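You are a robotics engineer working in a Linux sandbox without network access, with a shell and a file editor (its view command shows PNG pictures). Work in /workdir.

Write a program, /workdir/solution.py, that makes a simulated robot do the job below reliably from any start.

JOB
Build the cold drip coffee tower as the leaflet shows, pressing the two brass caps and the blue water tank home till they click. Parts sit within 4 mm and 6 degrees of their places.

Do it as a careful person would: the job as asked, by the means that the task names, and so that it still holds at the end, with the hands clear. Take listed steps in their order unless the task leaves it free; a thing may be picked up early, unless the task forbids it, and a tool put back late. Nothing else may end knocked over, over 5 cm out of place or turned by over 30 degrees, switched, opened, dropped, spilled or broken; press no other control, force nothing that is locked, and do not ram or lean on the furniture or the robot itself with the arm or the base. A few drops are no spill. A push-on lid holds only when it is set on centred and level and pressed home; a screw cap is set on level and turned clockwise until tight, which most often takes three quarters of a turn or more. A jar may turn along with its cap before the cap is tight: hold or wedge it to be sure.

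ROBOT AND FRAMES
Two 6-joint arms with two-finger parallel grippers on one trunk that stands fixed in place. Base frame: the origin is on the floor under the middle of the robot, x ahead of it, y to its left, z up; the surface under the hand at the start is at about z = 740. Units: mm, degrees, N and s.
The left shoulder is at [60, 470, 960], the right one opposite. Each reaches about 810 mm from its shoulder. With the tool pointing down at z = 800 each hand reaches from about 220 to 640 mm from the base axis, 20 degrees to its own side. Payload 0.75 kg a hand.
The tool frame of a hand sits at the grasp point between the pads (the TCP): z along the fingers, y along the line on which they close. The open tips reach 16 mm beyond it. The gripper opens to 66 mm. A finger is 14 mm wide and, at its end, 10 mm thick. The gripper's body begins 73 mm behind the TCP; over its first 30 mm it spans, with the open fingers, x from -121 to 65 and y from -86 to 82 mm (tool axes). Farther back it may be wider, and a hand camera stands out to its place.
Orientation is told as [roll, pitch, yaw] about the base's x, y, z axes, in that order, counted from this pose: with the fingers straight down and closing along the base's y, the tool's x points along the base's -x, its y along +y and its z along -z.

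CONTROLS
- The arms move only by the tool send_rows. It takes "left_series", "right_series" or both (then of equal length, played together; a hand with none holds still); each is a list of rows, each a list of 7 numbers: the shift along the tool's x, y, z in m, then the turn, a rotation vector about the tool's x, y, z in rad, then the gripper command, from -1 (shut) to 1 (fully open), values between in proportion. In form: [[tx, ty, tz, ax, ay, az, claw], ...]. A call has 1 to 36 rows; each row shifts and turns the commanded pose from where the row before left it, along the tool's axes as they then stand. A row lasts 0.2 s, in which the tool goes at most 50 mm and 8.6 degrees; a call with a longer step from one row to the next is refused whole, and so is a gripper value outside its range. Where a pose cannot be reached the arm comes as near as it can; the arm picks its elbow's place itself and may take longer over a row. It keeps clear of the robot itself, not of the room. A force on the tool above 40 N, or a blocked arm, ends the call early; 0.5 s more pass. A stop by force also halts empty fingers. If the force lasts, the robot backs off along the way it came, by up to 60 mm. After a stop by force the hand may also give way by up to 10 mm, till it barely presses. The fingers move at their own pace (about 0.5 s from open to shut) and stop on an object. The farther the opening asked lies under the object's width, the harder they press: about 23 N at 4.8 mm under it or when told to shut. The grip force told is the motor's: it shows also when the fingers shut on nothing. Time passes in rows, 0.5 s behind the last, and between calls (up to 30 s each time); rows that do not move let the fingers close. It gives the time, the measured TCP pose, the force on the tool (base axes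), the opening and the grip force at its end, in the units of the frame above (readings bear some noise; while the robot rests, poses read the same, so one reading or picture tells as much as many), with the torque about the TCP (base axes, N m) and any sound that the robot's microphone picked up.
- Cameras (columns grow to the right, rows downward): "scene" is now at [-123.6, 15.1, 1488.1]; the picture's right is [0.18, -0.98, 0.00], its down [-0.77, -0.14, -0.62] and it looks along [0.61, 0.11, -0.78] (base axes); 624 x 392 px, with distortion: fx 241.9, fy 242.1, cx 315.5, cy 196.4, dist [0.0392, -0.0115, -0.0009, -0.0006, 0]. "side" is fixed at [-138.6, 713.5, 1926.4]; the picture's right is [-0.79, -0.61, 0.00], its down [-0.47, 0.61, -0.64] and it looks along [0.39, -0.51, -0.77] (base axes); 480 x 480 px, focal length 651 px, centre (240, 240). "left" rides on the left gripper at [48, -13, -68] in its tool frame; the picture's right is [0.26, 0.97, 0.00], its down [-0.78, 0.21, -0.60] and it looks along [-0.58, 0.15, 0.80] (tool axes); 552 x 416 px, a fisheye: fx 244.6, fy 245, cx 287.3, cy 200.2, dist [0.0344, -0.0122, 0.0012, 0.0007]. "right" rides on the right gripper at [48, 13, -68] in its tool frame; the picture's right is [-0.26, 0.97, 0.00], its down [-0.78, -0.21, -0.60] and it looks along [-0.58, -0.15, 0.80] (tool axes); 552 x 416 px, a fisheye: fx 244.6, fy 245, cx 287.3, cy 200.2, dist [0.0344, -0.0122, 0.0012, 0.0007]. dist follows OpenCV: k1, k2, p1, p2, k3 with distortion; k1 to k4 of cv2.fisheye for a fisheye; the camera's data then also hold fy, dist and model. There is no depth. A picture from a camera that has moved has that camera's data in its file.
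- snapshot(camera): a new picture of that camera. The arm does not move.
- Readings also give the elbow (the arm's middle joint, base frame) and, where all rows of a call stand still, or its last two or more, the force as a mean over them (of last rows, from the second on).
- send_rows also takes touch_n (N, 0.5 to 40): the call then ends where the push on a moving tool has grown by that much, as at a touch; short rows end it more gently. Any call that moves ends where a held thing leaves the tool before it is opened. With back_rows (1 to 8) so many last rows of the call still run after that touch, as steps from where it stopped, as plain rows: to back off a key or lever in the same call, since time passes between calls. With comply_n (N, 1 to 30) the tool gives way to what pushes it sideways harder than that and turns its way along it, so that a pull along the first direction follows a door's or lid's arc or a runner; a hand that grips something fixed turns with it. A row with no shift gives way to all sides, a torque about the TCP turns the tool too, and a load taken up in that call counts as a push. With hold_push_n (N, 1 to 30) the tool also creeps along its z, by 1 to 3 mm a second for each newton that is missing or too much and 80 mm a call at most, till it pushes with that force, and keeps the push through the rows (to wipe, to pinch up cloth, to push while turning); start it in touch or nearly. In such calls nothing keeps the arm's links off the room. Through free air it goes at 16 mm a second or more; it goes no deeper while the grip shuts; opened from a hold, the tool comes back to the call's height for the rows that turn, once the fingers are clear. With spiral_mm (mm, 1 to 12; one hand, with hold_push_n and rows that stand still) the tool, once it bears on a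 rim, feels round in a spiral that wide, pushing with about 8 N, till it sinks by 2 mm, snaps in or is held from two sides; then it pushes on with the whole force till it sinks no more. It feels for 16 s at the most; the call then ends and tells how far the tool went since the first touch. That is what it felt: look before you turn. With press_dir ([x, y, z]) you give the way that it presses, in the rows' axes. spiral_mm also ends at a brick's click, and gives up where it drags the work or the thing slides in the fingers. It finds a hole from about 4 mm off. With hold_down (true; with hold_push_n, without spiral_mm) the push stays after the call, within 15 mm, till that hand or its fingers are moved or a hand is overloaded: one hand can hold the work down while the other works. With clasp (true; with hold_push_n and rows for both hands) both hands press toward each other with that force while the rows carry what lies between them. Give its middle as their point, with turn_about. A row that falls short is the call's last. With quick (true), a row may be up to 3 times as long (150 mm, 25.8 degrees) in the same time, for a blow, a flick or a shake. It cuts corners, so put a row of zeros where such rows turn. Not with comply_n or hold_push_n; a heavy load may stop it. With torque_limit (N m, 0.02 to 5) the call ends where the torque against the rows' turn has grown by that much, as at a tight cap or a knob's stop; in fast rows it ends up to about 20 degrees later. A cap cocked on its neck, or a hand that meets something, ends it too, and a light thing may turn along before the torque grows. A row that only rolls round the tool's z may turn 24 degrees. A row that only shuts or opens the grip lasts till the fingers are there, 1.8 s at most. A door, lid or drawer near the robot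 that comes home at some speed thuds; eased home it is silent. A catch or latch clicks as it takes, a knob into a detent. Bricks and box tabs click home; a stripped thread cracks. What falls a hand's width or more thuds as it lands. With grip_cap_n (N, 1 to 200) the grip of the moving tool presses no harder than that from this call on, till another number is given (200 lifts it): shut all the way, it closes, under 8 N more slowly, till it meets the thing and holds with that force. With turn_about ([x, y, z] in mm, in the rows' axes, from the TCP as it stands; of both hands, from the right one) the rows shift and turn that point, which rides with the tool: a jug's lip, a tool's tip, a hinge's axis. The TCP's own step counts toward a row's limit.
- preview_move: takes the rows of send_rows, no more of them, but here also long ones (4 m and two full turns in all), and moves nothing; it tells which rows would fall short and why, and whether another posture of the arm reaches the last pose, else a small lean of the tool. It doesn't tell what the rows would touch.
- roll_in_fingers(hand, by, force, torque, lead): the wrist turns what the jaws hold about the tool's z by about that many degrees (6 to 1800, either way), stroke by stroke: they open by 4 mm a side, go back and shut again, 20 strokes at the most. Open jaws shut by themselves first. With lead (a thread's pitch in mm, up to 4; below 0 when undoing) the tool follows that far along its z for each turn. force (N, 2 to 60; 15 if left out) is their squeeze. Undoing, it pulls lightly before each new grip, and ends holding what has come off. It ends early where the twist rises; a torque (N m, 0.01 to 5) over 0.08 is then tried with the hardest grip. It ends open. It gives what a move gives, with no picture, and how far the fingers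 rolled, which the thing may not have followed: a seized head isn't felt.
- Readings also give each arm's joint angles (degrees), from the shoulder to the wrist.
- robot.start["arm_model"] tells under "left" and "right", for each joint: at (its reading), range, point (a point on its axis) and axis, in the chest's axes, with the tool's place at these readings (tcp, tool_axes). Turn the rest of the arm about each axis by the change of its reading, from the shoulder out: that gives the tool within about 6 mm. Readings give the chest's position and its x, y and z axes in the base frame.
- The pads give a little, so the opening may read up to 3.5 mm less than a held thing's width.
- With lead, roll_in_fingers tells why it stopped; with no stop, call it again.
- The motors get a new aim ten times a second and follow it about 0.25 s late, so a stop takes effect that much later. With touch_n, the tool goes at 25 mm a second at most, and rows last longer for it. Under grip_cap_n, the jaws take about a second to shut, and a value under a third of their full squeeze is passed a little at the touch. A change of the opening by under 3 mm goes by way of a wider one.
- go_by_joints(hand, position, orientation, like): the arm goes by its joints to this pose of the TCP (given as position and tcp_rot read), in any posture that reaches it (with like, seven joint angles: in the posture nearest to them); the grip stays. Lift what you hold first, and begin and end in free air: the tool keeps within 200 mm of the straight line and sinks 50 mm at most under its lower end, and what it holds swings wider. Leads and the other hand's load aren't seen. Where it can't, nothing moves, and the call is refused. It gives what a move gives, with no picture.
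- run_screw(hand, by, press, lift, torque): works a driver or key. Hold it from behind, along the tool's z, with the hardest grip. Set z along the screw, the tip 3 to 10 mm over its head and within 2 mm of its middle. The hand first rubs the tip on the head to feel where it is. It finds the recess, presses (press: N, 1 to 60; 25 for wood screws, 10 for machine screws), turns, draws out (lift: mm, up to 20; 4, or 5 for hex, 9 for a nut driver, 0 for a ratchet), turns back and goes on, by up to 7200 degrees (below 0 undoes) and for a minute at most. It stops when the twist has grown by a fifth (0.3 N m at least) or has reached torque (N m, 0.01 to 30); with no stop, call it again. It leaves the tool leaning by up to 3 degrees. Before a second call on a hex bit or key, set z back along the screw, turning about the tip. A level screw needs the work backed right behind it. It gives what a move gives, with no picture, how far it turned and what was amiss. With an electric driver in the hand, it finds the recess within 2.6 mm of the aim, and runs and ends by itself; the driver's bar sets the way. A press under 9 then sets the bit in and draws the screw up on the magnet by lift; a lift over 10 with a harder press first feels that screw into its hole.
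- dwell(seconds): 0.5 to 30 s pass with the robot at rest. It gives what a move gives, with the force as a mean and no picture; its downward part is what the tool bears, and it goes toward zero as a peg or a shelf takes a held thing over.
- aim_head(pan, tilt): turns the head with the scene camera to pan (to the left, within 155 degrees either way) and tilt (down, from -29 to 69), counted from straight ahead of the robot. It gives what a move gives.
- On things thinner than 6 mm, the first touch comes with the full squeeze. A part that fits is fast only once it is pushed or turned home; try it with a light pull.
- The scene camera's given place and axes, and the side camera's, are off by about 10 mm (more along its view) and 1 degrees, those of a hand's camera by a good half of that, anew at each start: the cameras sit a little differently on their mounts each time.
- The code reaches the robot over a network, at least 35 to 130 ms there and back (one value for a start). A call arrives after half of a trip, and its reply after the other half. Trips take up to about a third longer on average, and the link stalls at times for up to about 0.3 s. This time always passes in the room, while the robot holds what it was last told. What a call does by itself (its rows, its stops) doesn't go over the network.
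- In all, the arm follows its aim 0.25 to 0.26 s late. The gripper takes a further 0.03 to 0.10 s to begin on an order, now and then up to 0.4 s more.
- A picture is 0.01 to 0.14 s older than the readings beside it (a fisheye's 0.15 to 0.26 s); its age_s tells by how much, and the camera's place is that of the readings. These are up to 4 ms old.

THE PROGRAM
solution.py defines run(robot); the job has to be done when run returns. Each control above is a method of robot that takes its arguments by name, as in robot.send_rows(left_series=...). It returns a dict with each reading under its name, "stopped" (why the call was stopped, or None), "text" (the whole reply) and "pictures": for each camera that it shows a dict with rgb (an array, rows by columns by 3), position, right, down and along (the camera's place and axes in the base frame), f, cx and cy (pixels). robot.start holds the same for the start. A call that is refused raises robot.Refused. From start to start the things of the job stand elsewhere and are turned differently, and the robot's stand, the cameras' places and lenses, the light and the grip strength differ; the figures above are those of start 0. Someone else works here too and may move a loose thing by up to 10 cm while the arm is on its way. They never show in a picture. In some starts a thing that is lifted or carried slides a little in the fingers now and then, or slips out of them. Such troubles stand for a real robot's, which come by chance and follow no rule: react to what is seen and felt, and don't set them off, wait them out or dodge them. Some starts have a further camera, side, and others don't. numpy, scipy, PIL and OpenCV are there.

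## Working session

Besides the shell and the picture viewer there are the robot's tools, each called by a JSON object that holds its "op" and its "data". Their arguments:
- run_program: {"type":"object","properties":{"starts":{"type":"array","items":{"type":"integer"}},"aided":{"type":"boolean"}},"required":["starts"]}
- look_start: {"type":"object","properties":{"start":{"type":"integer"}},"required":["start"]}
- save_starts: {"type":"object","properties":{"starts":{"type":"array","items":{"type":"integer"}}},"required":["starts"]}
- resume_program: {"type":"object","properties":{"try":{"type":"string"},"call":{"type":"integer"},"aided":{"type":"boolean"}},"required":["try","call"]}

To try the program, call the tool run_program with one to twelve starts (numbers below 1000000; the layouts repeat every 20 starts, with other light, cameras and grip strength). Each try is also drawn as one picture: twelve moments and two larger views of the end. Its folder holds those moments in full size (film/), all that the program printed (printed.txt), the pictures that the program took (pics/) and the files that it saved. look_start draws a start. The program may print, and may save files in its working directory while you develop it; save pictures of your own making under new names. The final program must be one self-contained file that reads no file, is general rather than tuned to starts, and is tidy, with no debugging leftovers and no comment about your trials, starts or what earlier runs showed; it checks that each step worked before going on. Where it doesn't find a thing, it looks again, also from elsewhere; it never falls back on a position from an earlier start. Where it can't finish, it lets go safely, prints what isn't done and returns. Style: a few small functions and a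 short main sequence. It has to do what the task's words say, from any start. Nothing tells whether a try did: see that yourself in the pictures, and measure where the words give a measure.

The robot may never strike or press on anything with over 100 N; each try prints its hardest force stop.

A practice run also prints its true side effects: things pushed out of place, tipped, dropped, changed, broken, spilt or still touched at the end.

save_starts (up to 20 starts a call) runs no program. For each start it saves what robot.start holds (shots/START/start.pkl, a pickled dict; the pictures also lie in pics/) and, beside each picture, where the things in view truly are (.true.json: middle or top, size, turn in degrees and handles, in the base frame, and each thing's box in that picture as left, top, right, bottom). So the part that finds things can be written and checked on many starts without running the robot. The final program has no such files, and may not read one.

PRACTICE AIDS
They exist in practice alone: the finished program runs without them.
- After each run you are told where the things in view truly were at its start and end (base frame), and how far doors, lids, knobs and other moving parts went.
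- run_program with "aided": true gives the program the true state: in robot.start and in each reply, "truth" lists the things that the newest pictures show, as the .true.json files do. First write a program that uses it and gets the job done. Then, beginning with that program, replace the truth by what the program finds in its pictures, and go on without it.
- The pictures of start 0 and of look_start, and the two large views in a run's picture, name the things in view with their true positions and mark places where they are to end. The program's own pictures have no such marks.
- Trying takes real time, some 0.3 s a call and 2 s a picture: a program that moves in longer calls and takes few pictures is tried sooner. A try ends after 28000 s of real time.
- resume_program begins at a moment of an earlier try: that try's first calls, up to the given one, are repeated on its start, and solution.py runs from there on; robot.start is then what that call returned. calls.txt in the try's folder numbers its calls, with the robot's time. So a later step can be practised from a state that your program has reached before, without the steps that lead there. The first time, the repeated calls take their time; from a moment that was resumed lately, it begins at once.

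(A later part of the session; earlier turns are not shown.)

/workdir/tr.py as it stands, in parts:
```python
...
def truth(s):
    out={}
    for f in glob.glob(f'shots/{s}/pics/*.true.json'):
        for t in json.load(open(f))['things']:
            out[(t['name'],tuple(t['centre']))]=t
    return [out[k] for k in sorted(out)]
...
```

```bash
cd /workdir; cat src/10_arm.py src/15_kinds.py src/20_picture.py
```

```text
# ---------------------------------------------------------------- arms

UPPER_ARM, UPPER_BEND, FOREARM, HAND = np.hypot(300, 60), np.arctan2(60, 300), 300.0, 199.75
LOWEST = np.array([-170, -95, 26, -165, -98, -168]) * DEG
HIGHEST = np.array([170, 66, 172, 165, 120, 168]) * DEG
OPEN = 66.0
BACKLASH = np.array([0.17, 0.12, 0.17, 0.0, 0.10, 0.18]) * DEG
FRICTION = np.array([0.05, 1.05, 0.45, 0.15, 0.17, 0.13]) * DEG
DROOP = np.array([0.0, 0.28, 0.13, 0.3, 0.3, 0.0]) * DEG  # of the motors, for each 100 mm of lever
WANDER = spread(1.5, 0.25)  # what the calibration leaves unexplained


class Arm:
    """One arm: its geometry, where it truly is, and moves that allow for its joints' friction and play."""

    def __init__(self, robot, name, belief, arms):
        self.robot, self.name, self.belief, self.arms = robot, name, belief, arms
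        side = 1 if name == "right" else -1
        self.signs = np.array([side, 1, 1, side, 1, side])
        self.shoulder = np.add(robot.start["chest position"], robot.start["arm_model"][name]["point"][1])
        self.offset = np.zeros(6)       # true joint angles less their readings
        self.sag = np.zeros(6)          # how the links bend, for each 100 mm of lever
        self.play = np.zeros(6)         # how far each link trails its motor
        self.extra = np.zeros((2, 6))   # learnt part of the friction lead, going down and going up
        self.offset_slot = belief.add(self.offset.__iadd__, np.full(6, 2.5 * DEG))
        self.sag_slot = belief.add(self.sag.__iadd__, np.array([0, 0.15, 0.15, 0.2, 0.2, 0]) * DEG)
        self.hand = Node(belief, self, deviations=WANDER)
        self.grip, self.read = OPEN, None
        self.take(robot.start)
        self.command = self.read.copy()
        view = robot.start["pictures"][name]
        camera = shift(*view["position"])
        camera[:3, :3] = Rotation.from_matrix(np.c_[view["right"], view["down"], view["along"]]).as_matrix()
        self.camera = Node(belief, self.hand, inverse(self.tool(self.read)) @ camera, spread(4, 0.7))

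    def frames(self, q):
        """Poses of the shoulder, elbow, wrist and tool for joint angles (..., 6)."""
        q = np.moveaxis(np.asarray(q), -1, 0)
        shoulder = shift(*self.shoulder) @ turn(2, q[0]) @ turn(1, q[1])
        elbow = shoulder @ shift(60, 0, 300) @ turn(1, q[2] - np.pi / 2)
        wrist = elbow @ shift(FOREARM, 0, 0) @ turn(0, q[3]) @ turn(1, q[4])
        return shoulder, elbow, wrist, wrist @ turn(0, q[5]) @ shift(HAND, 0, 0) @ turn(1, np.pi / 2)

    def tool(self, q):
        return self.frames(q)[3]

    def jacobian(self, q):
        """Tool motion, in the tool's own axes, for each joint."""
        step = inverse(self.tool(q)) @ self.tool(q + 1e-5 * np.eye(6))
        return np.c_[step[:, :3, 3], step[:, 2, 1], step[:, 0, 2], step[:, 1, 0]].T / 1e-5

    def solve(self, tool, near=None):
        """Joint angles for tool pose(s), elbow up; NaN where out of reach."""
        to = tool[..., :3, 3] - HAND * tool[..., :3, 2] - self.shoulder
        span = norm(to, axis=-1)
        with np.errstate(invalid="ignore"):
            bend = np.arccos((span ** 2 - UPPER_ARM ** 2 - FOREARM ** 2) / (2 * UPPER_ARM * FOREARM))
        lean = np.arccos(to[..., 2] / span) - np.arctan2(FOREARM * np.sin(bend), UPPER_ARM + FOREARM * np.cos(bend))
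        waist = np.arctan2(to[..., 1], to[..., 0])
        w = turn(1, np.pi / 2 - lean - bend) @ turn(2, -waist) @ tool @ turn(1, -np.pi / 2)
        roll = np.arctan2(w[..., 1, 0], -w[..., 2, 0])
        centre = 0.0 if near is None else near[3]
        roll = centre + wrap(roll - centre, np.pi)
        w = turn(0, -roll) @ w
        spin = np.arctan2(-w[..., 1, 2], w[..., 1, 1])
        q = np.stack([waist, lean - UPPER_BEND, bend + UPPER_BEND, roll, np.arctan2(-w[..., 2, 0], w[..., 0, 0]), spin], -1)
        return np.where(((q > LOWEST) & (q < HIGHEST)).all(-1, keepdims=True), q, np.nan)

    def levers(self, q):
        """The lever of the hand's weight about each joint, in units of 100 mm."""
        heights = (self.tool(q + 1e-5 * np.eye(7, 6)) @ [0, 0, -110, 1])[:, 2]
        return (heights[:6] - heights[6]) / 1e-3

    def bend(self, q):
        """True joint angles less their readings, play aside."""
        return self.offset - self.sag * self.levers(q)

    @property
    def q(self):
        return self.read + self.bend(self.read) - self.play

    def pose(self):
        return self.tool(self.q)

    def slopes(self):
        slopes = np.zeros((6, len(self.belief.cov)))
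        slopes[:, self.offset_slot] = adjoint(self.pose()) @ self.jacobian(self.q)
        slopes[:, self.sag_slot] = -slopes[:, self.offset_slot] * self.levers(self.read)
        return slopes

    def take(self, reply):
        """Takes in the readings of a reply."""
        name = self.name
        q = np.radians(reply[name + "_joint angles"])[[0, 1, 3, 4, 5, 6]] * self.signs
        told = shift(*reply[name + "_position"])
        told[:3, :3] = Rotation.from_euler("xyz", reply[name + "_tcp_rot"], degrees=True).as_matrix()
        weight = np.array([1 / 200] * 3 + [1] * 3)
        jacobian, miss = self.jacobian(q) * weight[:, None], untwist(inverse(self.tool(q)) @ told @ TOOL_DOWN) * weight
        q = q + np.linalg.solve(jacobian.T @ jacobian + np.eye(6), jacobian.T @ miss)
        if self.read is not None:
            self.play = np.clip(self.play + q - self.read, -BACKLASH, BACKLASH)
            moved = norm(q - self.read) / DEG
            keep = np.exp(-(moved / 60) ** 2 - min(moved, 3) / 150)
            self.hand.local = twist(keep * untwist(self.hand.local))
            self.belief.fade(self.hand.slot, keep, np.sqrt(1 - keep ** 2) * WANDER)
        self.read, self.opening, self.force = q, reply[name + "_opening"], np.array(reply[name + "_force"])

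    def lead(self, q, way):
        """How far the command must lie ahead of the joints to move them that way."""
        return way * FRICTION + np.where(way > 0, self.extra[1], self.extra[0])

    def anchor(self):
        """Gives the motors a known aim close to where they stand."""
        self.command = self.read + (self.lead(self.read, np.ones(6)) + self.lead(self.read, -np.ones(6))) / 2
        pose, like = self.tool(self.command), np.degrees(self.command * self.signs)
        reply = self.robot.go_by_joints(
            hand=self.name, position=pose[:3, 3].tolist(), like=np.insert(like, 2, 0).tolist(),
            orientation=Rotation.from_matrix((pose @ TOOL_DOWN)[:3, :3]).as_euler("xyz", degrees=True).tolist())
        self.take(reply)

    def send(self, commands, **options):
        """Plays commanded joint angles as rows. Returns what was heard, and whether the call was stopped."""
        rows, heard = [], ""
        for command in commands:
            poses = self.tool(np.linspace(self.command, command, 11))
            steps = np.array([untwist(step) for step in inverse(poses[:-1]) @ poses[1:]])
            count = int(max(norm(steps[:, :3], axis=1).max() / 4.2, norm(steps[:, 3:], axis=1).max() / (0.75 * DEG))) + 1
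            poses = self.tool(np.linspace(self.command, command, count + 1))
            rows += [[*(untwist(inverse(a) @ b) * [1e-3, 1e-3, 1e-3, 1, 1, 1]), 2 * self.grip / OPEN - 1]
                     for a, b in zip(poses, poses[1:])]
            self.command = command
        for first in range(0, len(rows), 36):
            reply = self.robot.send_rows(**{self.name + "_series": rows[first:first + 36]}, **options)
            heard += reply["text"]
            for arm in self.arms:
                arm.take(reply)
            if reply["stopped"]:
                self.anchor()
                return heard, True
        return heard, False

    def follow(self, path, learn=True):
        """Moves through true joint angles, one a row."""
        here, read, commands, ways = self.q, self.read, [], np.zeros(6)
        lead, play = self.command - self.read, self.play
        for q in path:
            moving = np.abs(q - here) > 0.03 * DEG
            ways = np.where(moving, np.sign(q - here), ways)
            lead = np.where(moving, self.lead(q, ways), lead)
            play = np.where(moving, ways * BACKLASH, play)
            if not commands and np.abs(read + lead - self.command).max() > 0.8 * DEG:
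                commands.append(self.command + 0.8 * (read + lead - self.command))
            here = np.where(moving, q, here)
            commands.append(2 * here - self.bent(here, play) + lead)
        start = self.read
        heard, stopped = self.send(commands)
        if learn and not stopped:
            miss = (self.command - self.read - lead) * (np.abs(self.read - start) > 0.25 * DEG)
            self.extra[(ways > 0).astype(int), np.arange(6)] += 0.3 * np.clip(miss, -DEG, DEG) * (ways != 0)
        return heard, stopped
# ---------------------------------------------------------------- the things on the table

def fingers(opening):
    """Both fingers, in the tool's axes."""
    shape = Shape()
    for side in (1, -1):
        tip, waist, knuckle, root = (
            [(x, side * (opening / 2 + y), z) for x, y in ((far, inner), (near, inner), (near, outer), (far, outer))]
            for far, near, inner, outer, z in ((-3, 7, 0, 1.6, 16), (-14, 13.4, 3.15, 15.9, -16),
                                               (-20, 24, 4.5, 23, -33), (-33, 24, 6, 30, -72)))
        edges = ((tip[0], tip[1]), *list(zip(tip, waist))[:3])
        shape += Shape((Hull(tip + waist), Hull(waist + knuckle + root)), edges)
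    return shape


PIN = ((5, 20), (5, 36), (3.5, 38))
SHAPES = {
    "base": slab(200, 110, 0, 5) + slab(196, 106, 5, 20) + lathe(*PIN, x=72) + lathe(*PIN, x=-72) + rings((34, 25), (30, 25)),
    "dark post": lathe((10.5, 0), (10.5, 92), (5, 92), (5, 117), (3.5, 119)),
    "pale post": lathe((10.5, 0), (10.5, 80), (5, 80), (5, 89), (4, 89), (4, 100)),
    "dark shelf": slab(180, 56, 0, 9) + rings((6, 9), x=72) + rings((6, 9), x=-72) + rings((18, 9)),
    "pale shelf": slab(180, 56, 0, 9) + rings((6, 9), x=72) + rings((6, 9), x=-72) + rings((10, 9)),
    "beaker": lathe((28, 0), (28, 70)),
    "funnel": lathe((17, 0), (17, 15), (26, 15), (26, 60)),
    "filter": lathe((21.5, 0), (21.5, 3), (3, 3), (3, 14), (6, 14), (6, 28)),
    "dish": lathe((22, 0), (22, 7), (27.5, 7), (27.5, 17)),
    "cap": lathe((11, 0), (11, 14), (6, 20)),
    "nozzle": lathe((2.5, 0), (2.5, 8), (9, 8), (9, 18), (18, 18), (18, 34)) + rings((11, 34)),
    "tank": lathe((9, 0), (9, 16), (29, 16), (29, 72)),
    "lid": lathe((25, 0), (25, 6), (29, 6), (29, 12), (9, 12), (9, 26)),
}
CLEAR = ("beaker", "funnel", "tank")


# ---------------------------------------------------------------- pictures

class Picture:
    """A hand camera's fisheye picture, with its edges."""

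    def __init__(self, data):
        self.focal, self.centre = np.array([data["f"], data["fy"]]), np.array([data["cx"], data["cy"]])
        self.lens = np.r_[data["dist"][::-1], 1]
        self.rgb = cv2.GaussianBlur(data["rgb"].astype(np.float32), (0, 0), 0.7)
        tones = self.rgb @ np.float32([[0.33, 0.8, -0.4], [0.34, 0, 0.8], [0.33, -0.8, -0.4]])
        self.light = cv2.GaussianBlur(tones[..., 0], (0, 0), 2) + 25
        self.across, self.down = (cv2.Sobel(tones, -1, *order) / 8 for order in ((1, 0), (0, 1)))
        doubled = ((self.across + 1j * self.down) ** 2).sum(2)
        self.grain = (doubled / (np.abs(doubled) + (0.02 * self.light) ** 2)).astype(np.complex64)
        self.blurred = {0: self.grain}

    def project(self, points):
        """Pixels for points in the camera's axes."""
        off_axis = np.hypot(points[..., 0], points[..., 1]) + 1e-9
        angle = np.minimum(np.arctan2(off_axis, points[..., 2]), 1.3)
        return points[..., :2] * (angle * np.polyval(self.lens, angle ** 2) / off_axis)[..., None] * self.focal + self.centre

    def shows(self, pixels):
        corner = np.array(self.light.shape[::-1])
        return (norm(pixels - self.centre, axis=-1) < 265) & ((pixels > 4) & (pixels < corner - 5)).all(-1)

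    def lines(self, points, ways):
        """Pixels for points on lines, and the lines' normals there."""
        pixels = self.project(points)
        along = self.project(points + 0.1 * ways) - pixels
        return pixels, along[..., ::-1] * [-1, 1] / (norm(along, axis=-1, keepdims=True) + 1e-12)

    def support(self, pixels, normals, blur=0):
        """From -1 to 1: whether an edge with such a normal passes each pixel."""
        if blur not in self.blurred:
            self.blurred[blur] = cv2.GaussianBlur(self.grain.real, (0, 0), blur) + 1j * cv2.GaussianBlur(self.grain.imag, (0, 0), blur)
        return (pick(self.blurred[blur], pixels) * (normals[..., 0] - 1j * normals[..., 1]) ** 2).real

    def nearest_edges(self, pixels, normals, reach):
        """How far along each normal the best edge lies, and how clear it is (0 to 1)."""
        offsets = np.arange(-reach - 1, reach + 1.1, 0.5)
        normal, rays = normals[:, None], pixels[:, None] + offsets[:, None] * normals[:, None]
        steep = norm(sum(sample(self.across, rays + k * normal[..., ::-1] * [1, -1]) * normal[..., :1]
                         + sample(self.down, rays + k * normal[..., ::-1] * [1, -1]) * normal[..., 1:]
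                         for k in (-1, 0, 1)), axis=-1) / 3 / pick(self.light, pixels)[:, None]
        before, at, after = steep[:, :-2], steep[:, 1:-1], steep[:, 2:]
        peaks = at * ((at > before) & (at >= after))
        best = np.arange(len(pixels)), np.argmax(peaks / (peaks + 0.05) * np.exp(-0.8 * (offsets[1:-1] / reach) ** 2), 1)
        between = (before - after)[best] / np.minimum((before - 2 * at + after)[best], -1e-9)
        return offsets[best[1] + 1] + np.clip(between, -1, 1) / 4, peaks[best] ** 2 / (peaks[best] ** 2 + 0.015 ** 2)


def pick(image, pixels):
    height, width = image.shape[:2]
    return image[np.clip(pixels[..., 1] + 0.5, 0, height - 1).astype(int), np.clip(pixels[..., 0] + 0.5, 0, width - 1).astype(int)]


def sample(image, pixels):
    return cv2.remap(image, np.float32(pixels), None, cv2.INTER_LINEAR, borderMode=cv2.BORDER_REPLICATE)


def hidden(points, eye, shape, grow):
    """Which points the shape hides from eye, all in its own axes."""
    covered, rays = np.zeros(len(points), bool), points - eye
    rays = rays / norm(rays, axis=1, keepdims=True)
    for hull in shape.hulls:
        to = hull.middle - eye
        near = (to @ to - np.maximum(rays @ to, 0) ** 2 < (hull.radius + 3) ** 2) & ~covered
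        if near.any():
            covered[near] = hull.hides(points[near], eye, grow)
    return covered


def visible_outline(picture, shape, pose, screens, spacing=3):
    """The shape's outline, less what it and the screens hide. Poses are told from the camera."""
    eye = inverse(pose)[:3, 3]
    scale = np.mean([norm(hull.middle - eye) for hull in shape.hulls]) / picture.focal[0]
    points, ways = shape.outline(eye, spacing * scale)
    keep = picture.shows(picture.project(apply(pose, points))) & ~hidden(points, eye, shape, -0.2)
    for screen, place in screens:
        back = inverse(place)
        keep[keep] = ~hidden(apply(back @ pose, points[keep]), back[:3, 3], screen, 1.0)
    return points[keep], ways[keep]


def pixel_slopes(picture, pose, points):
    """How the points' pixels move with a twist of the pose: (points, 2, 6)."""
    steps = spread(0.01, 0.01)
    moved = apply(np.array([pose @ twist(step) for step in np.diag(steps)]), points)
    return np.moveaxis(picture.project(moved) - picture.project(apply(pose, points)), 0, -1) / steps


@dataclass
class Fit:
    """A shape's pose as fitted in a picture, how much of its outline bears it out, and what that tells."""
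    pose: np.ndarray
    support: float = 0.0
    count: int = 0
    information: np.ndarray = None
    pull: np.ndarray = None


def roughly_align(picture, shape, pose, cov, screens, reach):
    """Tries many poses within cov, up to some pixels away, and returns the one best borne out by edges."""
    while True:
        points, ways = visible_outline(picture, shape, pose, screens)
        if len(points) < 8:
            return pose
        some = RANDOM.permutation(len(points))[:160]
        points, ways = points[some], ways[some]
        pixels, normals = picture.lines(apply(pose, points), ways @ pose[:3, :3].T)
        slopes = pixel_slopes(picture, pose, points)
        leash = np.einsum("nik,nil->kl", slopes, slopes) / len(points) / reach ** 2
        near = cov @ inverse(np.eye(6) + leash @ cov)
        sizes, axes = np.linalg.eigh((near + near.T) / 2)
        root = axes * np.sqrt(np.maximum(sizes, 0))
        swings = np.sqrt(np.maximum(np.linalg.eigvalsh(root.T @ leash @ root), 0)) * reach
        if swings.max() < 0.6:
            return pose
        blur = int(np.clip(round(swings.max() / 4), 0, 4))
        draws = RANDOM.normal(size=(int(min(np.prod(1 + 2.5 * swings / (1 + blur)) * 8, 5000)), 6)) * 1.3
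        draws[0] = 0
        moves = np.float32(draws @ root.T @ slopes.reshape(-1, 6).T).reshape(len(draws), -1, 2)
        scores = picture.support(np.float32(pixels) + moves, np.float32(normals), blur).mean(1)
        best = np.argmax(scores * np.exp(-0.01 * (draws ** 2).sum(1)))
        pose, reach = pose @ twist(root @ draws[best]), min(reach, swings.max()) / 2.5


def track(picture, shape, expected, cov, screens, guess=None, reach=12):
    """Fits a shape's outline to the picture's edges, near a pose that is expected with covariance cov."""
    pose = roughly_align(picture, shape, expected if guess is None else guess, cov, screens, reach)
    for band in (3, 2.5, 2, 1.5):
        points, ways = visible_outline(picture, shape, pose, screens)
        if len(points) < 12:
            return Fit(pose)
        pixels, normals = picture.lines(apply(pose, points), ways @ pose[:3, :3].T)
        offsets, clarity = picture.nearest_edges(pixels, normals, band)
        slopes = np.einsum("nik,ni->nk", pixel_slopes(picture, pose, points), normals)
        step = untwist(inverse(expected) @ pose)
        offsets = offsets + slopes @ step
        variance = 0.4 ** 2 + (0.25 * picture.focal[0] / norm(apply(pose, points), axis=1)) ** 2
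        for _ in range(4):
            weights = clarity / (1 + ((offsets - slopes @ step) / (0.4 * band)) ** 2)
            trust = weights / variance / (1 + weights.sum() / 30)
            information, pull = slopes.T @ (trust[:, None] * slopes), slopes.T @ (trust * offsets)
            step = cov @ np.linalg.solve(np.eye(6) + information @ cov, pull)
        pose = expected @ twist(step)
    pixels, normals = picture.lines(apply(pose, points), ways @ pose[:3, :3].T)
    return Fit(pose, picture.support(pixels, normals).mean(), len(points), information, pull)
```

View /workdir/start0/pics/000_scene.png

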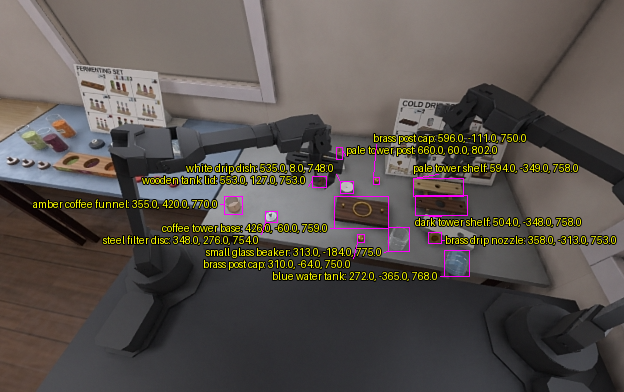

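```bash
cd /workdir; cat solution.py; cat dev/rec.py dev/off.py dev/replay.py dev/mont.py tr.py; ls dev runs
```

```text
import sys; sys.path[:0]=['/workdir/dev','/workdir']
from main import *
from rec import Rec
def run(robot):
    robot=Rec(robot); arms=[]; arms+=[Arm(robot,h,arms) for h in('left','right')]; A={a.name:a for a in arms}
    for a in arms: a.anchor()
    rng=np.random.default_rng(int(robot.start['left_position'][0]*10))
    def plane(a,p,tilt,az): return shift(*p)@turn(2,az+np.arctan2(*(np.array(p)-a.shoulder)[1::-1]))@turn(1,-tilt*DEG)@TOOL_DOWN
    F=np.array([.15,1.1,.42,.2,.33,.25])*DEG; M=np.array([0,-1.0,-.15,0,-.2,0])*DEG
    for h in A:
        a=A[h]; s=1 if h=='left' else -1
        k=0
        while k<7:
            p=np.array([rng.uniform(330,600),s*rng.uniform(180,400),rng.uniform(920,1080)]); t=rng.uniform(0,60)
            T=plane(a,p,t,rng.uniform(-.5,.5)); q=a.solve(T); q2=a.solve(shift(0,0,-16)@T,q)
            if np.isnan(q+q2).any() or abs(q[4])<15*DEG: continue
            k+=1
            a.send([q+M]); robot.note(h=h,tag='far',aim=q,read=a.read,cmd=a.command)
            w=np.sign(q2-q)
            for rep,(amp,n) in enumerate([(.7,1),(.7,1),(.7,3),(1.5,3)]):
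                back=q+M-w*(F+amp*DEG); fw=q+M+w*F
                a.send([back,back,*np.linspace(fw-w*amp*DEG,fw,n+1)[1:],fw]); robot.note(h=h,tag='hook%d'%rep,aim=q,read=a.read,cmd=a.command,w=w)
                if rep%2:
                    for f in (.5,1):
                        a.send(list(np.linspace(a.command,fw+f*(q2-q),3)[1:])); robot.note(h=h,tag='down',aim=q+f*(q2-q),read=a.read,cmd=a.command,w=w,mv=(q2-q)/2)
            w=-w; back=q+M-w*(F+amp*DEG); fw=q+M+w*F
            a.send([back,back,*np.linspace(fw-w*amp*DEG,fw,n+1)[1:],fw]); robot.note(h=h,tag='rev',aim=q,read=a.read,cmd=a.command,w=w)
        a.send([a.solve(plane(a,[400,450*s,1050],0,0))])
    robot.save()
import pickle,time
class Rec:
    """records every call"""
    def __init__(s,robot):
        s.robot=robot; s.start=robot.start; s.Refused=robot.Refused; s.log=[dict(call='start',kw={},r=robot.start,wall=time.time())]; s.last=robot.start; s.t0=time.time()
    def __getattr__(s,n):
        f=getattr(s.robot,n)
        def g(**kw):
            r=f(**kw); s.log.append(dict(call=n,kw=kw,r=r,wall=time.time())); s.last=r
            if r.get('stopped'): print('  STOPPED',len(s.log)-1,n,r['stopped'][:150])
            return r
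        return g
    def note(s,**k): s.log[-1].update(k)
    def save(s):
        print('calls',len(s.log)-1,'wall',round(time.time()-s.t0),'cpu',round(time.process_time())); pickle.dump(s.log,open('log.pkl','wb'))
"offline helpers"
import sys,pickle; sys.path[:0]=['/workdir/dev','/workdir']
from main import *
from mont import mont
np.set_printoptions(precision=2,suppress=True,linewidth=200)
class Fake:
    def __init__(s,start): s.start=start
def arms_of(start):
    b=Belief(); arms=[]; arms+=[Arm(Fake(start),h,b,arms) for h in('left','right')]; return b,{a.name:a for a in arms}
def overlay(rgb,pic,items,scale=2,gam=0.7):
    im=cv2.resize((255*(rgb/255)**gam).astype(np.uint8),None,fx=scale,fy=scale,interpolation=cv2.INTER_CUBIC)
    for k,(shape,pose,screens) in enumerate(items):
        P,_=visible_outline(pic,shape,pose,screens,3)
        for u,v in pic.project(apply(pose,P)): cv2.circle(im,(int(round((u+.5)*scale-.5)),int(round((v+.5)*scale-.5))),0 if scale<3 else 1,(0,255,0),-1)
    return im
def ortho(v,o,a,b,ra,rb,ppm,grid=10,gam=0.7):
    pic=Picture(v['data']); A,B=np.meshgrid(np.arange(ra[0],ra[1],1/ppm),np.arange(rb[0],rb[1],1/ppm))
    uv=pic.project(apply(inverse(v['cam']),np.asarray(o)+A[...,None]*np.array(a)+B[...,None]*np.array(b)))
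    im=cv2.remap(v['data']['rgb'],np.float32(uv),None,cv2.INTER_CUBIC); im=(255*(im/255)**gam).astype(np.uint8); g=im.copy()
    for k,(r,f) in enumerate(((ra,0),(rb,1))):
        for w in range(int(np.ceil(r[0]/grid))*grid,int(r[1]),grid):
            x=int((w-r[0])*ppm); cv2.line(g,*(((0,x),(9999,x)) if f else ((x,0),(x,9999))),(255,0,0) if w==0 else (0,120,255),1)
            if w%(2*grid)==0:
                for I in(im,g): cv2.putText(I,str(w),(1,x-1) if f else (x+1,12),0,0.4,(255,0,0))
    return cv2.addWeighted(im,0.75,g,0.25,0)
from off import *
def kind(n):
    w=n.split()
    if w[1]=='tower' and w[0] in('dark','pale'): return w[0]+' '+w[2]
    return 'filter' if 'filter' in n else w[-1]
def load(run):
    L=pickle.load(open(f'runs/{run}/log.pkl','rb')); out=[]
    for e in L:
        if 'call' in e:
            h=e['kw'].get('camera'); out.append((e['r'],h,e['r']['pictures'][h] if h else None,e['r'].get('truth')))
        else: out.append((e['r'],e.get('cam'),e.get('pic'),e.get('truth')))
    return out
def measure(b,arm,pic,node,shape,screens,reach=12,need=0.35):
    pose=node.pose(); rel=inverse(arm.camera.pose())@pose; A=adjoint(inverse(pose))@(node.slopes()-arm.camera.slopes())
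    f=track(pic,shape,rel,A@b.cov@A.T,screens,reach=reach)
    if f.support>need and f.count>20: b.fuse(A,f.information,f.pull)
    return f
def replay(run,verbose=False,skip=()):
    L=load(run); b,A=arms_of(L[0][0]); T={}
    for r,h,p,tr in L[::-1]:
        for t in (tr or []):
            k=kind(t['name']); key=[q for q in T if q[0]==k and norm(np.subtract(q[1:],t['centre'][:2]))<15]
            for q in key: T.pop(q)
            T[(k,*t['centre'][:2])]=t
    things=[]
    for key,t in T.items():
        k=key[0]; things.append((k,Node(b,None,shift(*t['centre'][:2],t['foot_top_z'][0])@turn(2,t['yaw']*DEG),spread((.3,.3,.1),(0,0,.3 if k=='base' or 'shelf' in k else 0)))))
    things.sort(key=lambda t:list(SHAPES).index(t[0]) if 'post' not in t[0] else 4.5)
    out=[]
    for i,(r,h,p,tr) in enumerate(L):
        for a in A.values():
            if 'left_joint angles' in r: a.take(r)
        if i==0: views=[(n,r['pictures'][n]) for n in A if n in r.get('pictures',{})]
        else: views=[(h,p)] if h in A else []
        for h,p in views:
            a=A[h]; pic=Picture(p); F=fingers(a.opening); s=''
            if i==0: f=measure(b,a,pic,a.hand,F,[],20); print(h,'fingers',f.support,a.camera.local[:3,3]); continue
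            before=a.camera.pose()
            for k,n in things:
                cam=inverse(a.camera.pose()); scr=[(F,cam@a.hand.pose())]+[(SHAPES[q],cam@m.pose()) for q,m in things if m is not n and q not in CLEAR]
                if (cam@n.pose())[2,3]<0 or norm((cam@n.pose())[:3,3])>520 or k in skip: continue
                f=measure(b,a,pic,n,SHAPES[k],scr,25); 
                if f.count>20: s+=f' {k[0]}{k[-4:]}:{f.support:.2f}'
            d=untwist(inverse(before)@a.camera.pose())
            if verbose: print(i,h[0],f'jump {norm(d[:3]):.1f} {norm(d[3:])/DEG:.2f}',s)
            out.append(dict(i=i,h=h,data=p,cam=a.camera.pose(),hand=a.hand.pose(),opening=a.opening,things=[(k,n.pose()) for k,n in things]))
    for a in A.values(): print(a.name,a.offset/DEG,a.sag/DEG,a.camera.local[:3,3])
    pickle.dump(out,open(f'v/rep_{run}.pkl','wb'))
if __name__=='__main__':
    import time; t=time.time(); replay(sys.argv[1],len(sys.argv)>2); print(time.time()-t)
import sys,glob,pickle,numpy as np,cv2
def mont(ims,out,cols=3,scale=1.0,rot=True):
    ims=[cv2.resize(np.ascontiguousarray(i[::-1,::-1] if rot else i),None,fx=scale,fy=scale,interpolation=cv2.INTER_CUBIC) for i in ims]
    H=max(i.shape[0] for i in ims);W=max(i.shape[1] for i in ims)
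    M=np.zeros((H*((len(ims)+cols-1)//cols),W*cols,3),np.uint8)
    for k,i in enumerate(ims): M[k//cols*H:k//cols*H+i.shape[0],k%cols*W:k%cols*W+i.shape[1]]=i
    cv2.imwrite(out,M[...,::-1])
import json,glob,pickle
def truth(s):
    out={}
    for f in glob.glob(f'shots/{s}/pics/*.true.json'):
        for t in json.load(open(f))['things']:
            out[(t['name'],tuple(t['centre']))]=t
    return [out[k] for k in sorted(out)]
if __name__=='__main__':
  for s in range(20):
    d=pickle.load(open(f'shots/{s}/start.pkl','rb'))
    print('==',s,d['left_position'],d['right_position'],d['head pan, tilt'],d['chest position'],list(d['pictures']),d['pictures']['scene']['position'])
    for t in truth(s): print('  ',t['name'][:20].ljust(20),[int(v) for v in t['centre']],[int(v) for v in t['size']],int(t['yaw']),t['tilt'])
dev:
__pycache__
an1.py
cam.py
ctl.py
f1.py
f2.py
g1.py
g2.py
geo.py
kin.py
mont.py
off.py
rec.py
replay.py
t1.py
t10.py
t11.py
t2.py
t3.py
t4.py
t5.py
t6.py
t7.py
t8.py
t9.py
vis.py

runs:
002_start18
003_start1
004_start1
005_start1
005_start21
005_start41
006_start18
006_start41
007_start1
007_start21
007_start41
008_start9
009_start41
010_start29
010_start9
011_start9
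012_start13
012_start9
013_start13
013_start9
```

```bash
cd /workdir; ls shots/1 shots/1/pics; python3 -c "
from tr import truth
import json
t=truth(1)
print(type(t))
for k in (t if isinstance(t,list) else t.items()): print(k)
"; cat dev/geo.py; ls runs/013*/ | head -30
```

```text
shots/1:
pics
start.pkl

shots/1/pics:
000_left.json
000_left.png
000_left.true.json
000_right.json
000_right.png
000_right.true.json
000_scene.json
000_scene.png
000_scene.true.json
000_side.json
000_side.png
000_side.true.json
<class 'list'>
{'name': 'amber coffee funnel', 'centre': [586.0, 22.0, 770.0], 'size': [52.0, 52.0, 60.0], 'yaw': 172.0, 'tilt': 0, 'foot_top_z': [740.0, 800.0], 'box': [183, 191, 193, 206]}
{'name': 'blue water tank', 'centre': [287.0, -288.0, 776.0], 'size': [58.0, 58.0, 72.0], 'yaw': -41.0, 'tilt': 0, 'foot_top_z': [740.0, 812.0], 'box': [19, 19, 66, 78]}
{'name': 'brass drip nozzle', 'centre': [502.0, -97.0, 757.0], 'size': [36.0, 36.0, 34.0], 'yaw': 140.0, 'tilt': 0, 'foot_top_z': [740.0, 774.0], 'box': [115, 138, 135, 160]}
{'name': 'brass post cap', 'centre': [493.0, -153.0, 750.0], 'size': [22.0, 22.0, 20.0], 'yaw': 77.0, 'tilt': 0, 'foot_top_z': [740.0, 760.0], 'box': [101, 133, 114, 146]}
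{'name': 'brass post cap', 'centre': [530.0, 79.0, 750.0], 'size': [22.0, 22.0, 20.0], 'yaw': 172.0, 'tilt': 0, 'foot_top_z': [740.0, 760.0], 'box': [203, 160, 214, 172]}
{'name': 'coffee tower base', 'centre': [369.0, 48.0, 759.0], 'size': [200.0, 110.0, 38.0], 'yaw': -89.0, 'tilt': 0, 'foot_top_z': [740.0, 778.0], 'box': [126, 38, 257, 132]}
{'name': 'dark tower post', 'centre': [660.0, 232.0, 811.0], 'size': [21.0, 21.0, 119.0], 'yaw': -115.0, 'tilt': 0, 'foot_top_z': [752.0, 871.0], 'box': [266, 219, 277, 266]}
{'name': 'dark tower post', 'centre': [684.0, 285.0, 811.0], 'size': [21.0, 21.0, 119.0], 'yaw': -115.0, 'tilt': 0, 'foot_top_z': [752.0, 871.0], 'box': [287, 229, 299, 274]}
{'name': 'dark tower shelf', 'centre': [472.0, -329.0, 758.0], 'size': [180.0, 56.0, 9.0], 'yaw': -85.0, 'tilt': 0, 'foot_top_z': [754.0, 763.0], 'box': [19, 102, 83, 153]}
{'name': 'pale tower post', 'centre': [611.0, 127.0, 802.0], 'size': [21.0, 21.0, 100.0], 'yaw': -115.0, 'tilt': 0, 'foot_top_z': [752.0, 852.0], 'box': [217, 198, 234, 236]}
{'name': 'pale tower post', 'centre': [635.0, 179.0, 802.0], 'size': [21.0, 21.0, 100.0], 'yaw': -115.0, 'tilt': 0, 'foot_top_z': [752.0, 852.0], 'box': [242, 209, 256, 247]}
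{'name': 'pale tower shelf', 'centre': [562.0, -321.0, 758.0], 'size': [180.0, 56.0, 9.0], 'yaw': -85.0, 'tilt': 0, 'foot_top_z': [754.0, 763.0], 'box': [34, 142, 90, 177]}
{'name': 'small glass beaker', 'centre': [395.0, -154.0, 775.0], 'size': [56.0, 56.0, 70.0], 'yaw': -90.0, 'tilt': 0, 'foot_top_z': [740.0, 810.0], 'box': [66, 77, 116, 127]}
{'name': 'steel filter disc', 'centre': [379.0, 245.0, 754.0], 'size': [43.0, 43.0, 28.0], 'yaw': -4.0, 'tilt': 0, 'foot_top_z': [740.0, 768.0], 'box': [294, 96, 319, 120]}
{'name': 'white drip dish', 'centre': [314.0, -152.0, 748.0], 'size': [55.0, 55.0, 17.0], 'yaw': -92.0, 'tilt': 0, 'foot_top_z': [740.0, 757.0], 'box': [76, 33, 115, 77]}
{'name': 'wooden tank lid', 'centre': [482.0, 254.0, 753.0], 'size': [58.0, 58.0, 26.0], 'yaw': 80.0, 'tilt': 0, 'foot_top_z': [740.0, 766.0], 'box': [284, 147, 314, 173]}
from off import *
import main
class FastHull:
    def __init__(s,c): pass
def fixed(shape,eye,counts=None,step=None):
    lines=[np.array(e,float) for e in shape.edges]
    for x,r0,z0,r1,z1 in shape.walls:
        g=(r0+(r1-r0)*(eye[2]-z0)/(z1-z0))/np.hypot(eye[0]-x,eye[1])
        for side in(-1,1):
            a=np.arctan2(eye[1],eye[0]-x)+side*np.arccos(np.clip(g,-1,1)); lines.append(np.array([(x+r*np.cos(a),r*np.sin(a),z) for r,z in((r0,z0),(r1,z1))]))
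    if counts is None: counts=[int(norm(b-a)/step) for a,b in lines]+[max(4,int(2*np.pi*r/step)) for x,r,z in shape.rings]
    P=[];W=[]
    for (a,b),n in zip(lines,counts): P.append(a+np.outer((np.arange(n)+.5)/max(n,1),b-a)); W.append(np.tile((b-a)/norm(b-a),(n,1)))
    for (x,r,z),n in zip(shape.rings,counts[len(lines):]):
        t=np.arange(n)*2*np.pi/n; P.append(np.c_[x+r*np.cos(t),r*np.sin(t),z+0*t]); W.append(np.c_[-np.sin(t),np.cos(t),0*t])
    return np.vstack(P),np.vstack(W),counts
def light(fn,g):
    H=main.Hull; main.Hull=FastHull
    try: return fn(g)
    finally: main.Hull=H
def fit(fn,g0,sg,views,bands=(6,4,3,2,2,1.5),place=None,jit=spread(.3,.05),verbose=True):
    """views: (pic, pose in camera, screens). fn(g)->shape; place(g)->extra pose; each view has own jitter"""
    g=np.array(g0,float); sg=np.broadcast_to(sg,g.shape)+1e-6; n=len(g); place=place or (lambda g:np.eye(4)); U=np.zeros((len(views),6))
    for band in bands:
        sh=fn(g); shs=[light(fn,g+1e-3*e) for e in np.eye(n)]; obs=[]
        for v,(pic,T,scr) in enumerate(views):
            pose=T@place(g)@twist(U[v]); eye=inverse(pose)[:3,3]; P,W,c=fixed(sh,eye,None,3*norm(eye)/245)
            ok=pic.shows(pic.project(apply(pose,P)))&~hidden(P,eye,sh,-.2)
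            for s,pl in scr:
                back=inverse(pl); ok[ok]=~hidden(apply(back@pose,P[ok]),back[:3,3],s,1.)
            if ok.sum()<10: continue
            uv,nn=pic.lines(apply(pose,P[ok]),W[ok]@pose[:3,:3].T); off,cl=pic.nearest_edges(uv,nn,band)
            Jg=np.array([((pic.project(apply(T@place(g+1e-3*e)@twist(U[v]),fixed(s,eye,c)[0][ok]))-uv)*nn).sum(1)/1e-3 for e,s in zip(np.eye(n),shs)]).T
            obs.append((v,off,cl,Jg,np.einsum('nik,ni->nk',pixel_slopes(pic,pose,P[ok]),nn)))
        d=np.zeros(n); dU=np.zeros_like(U); j=jit+1e-6
        for _ in range(4):
            H=np.diag(1/sg**2); b=(g0-g)/sg**2; keep=[]; ws=[]
            for v,off,cl,Jg,Ju in obs:
                w=cl/(1+((off-Jg@d-Ju@dU[v])/(.4*band))**2); ws.append(w.mean()); w=w/.25/(1+w.sum()/100)
                Hi=inverse(Ju.T@(w[:,None]*Ju)+np.diag(1/j**2)); X=Jg.T@(w[:,None]*Ju); bu=Ju.T@(w*off)-U[v]/j**2
                H+=Jg.T@(w[:,None]*Jg)-X@Hi@X.T; b+=Jg.T@(w*off)-X@Hi@bu; keep.append((v,Hi,X,bu))
            d=np.linalg.solve(H,b)
            for v,Hi,X,bu in keep: dU[v]=Hi@(bu-X.T@d)
        g+=d; U+=dU
    if verbose: print(len(obs),'views, w %.2f'%np.mean(ws),g,'+-',np.sqrt(np.diag(inverse(H))))
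    return g,U
runs/013_start13/:
calls.txt
film
film.png
log.pkl
pics
printed.txt
solution.py

runs/013_start9/:
calls.txt
film
film.png
log.pkl
pics
printed.txt
solution.py
```

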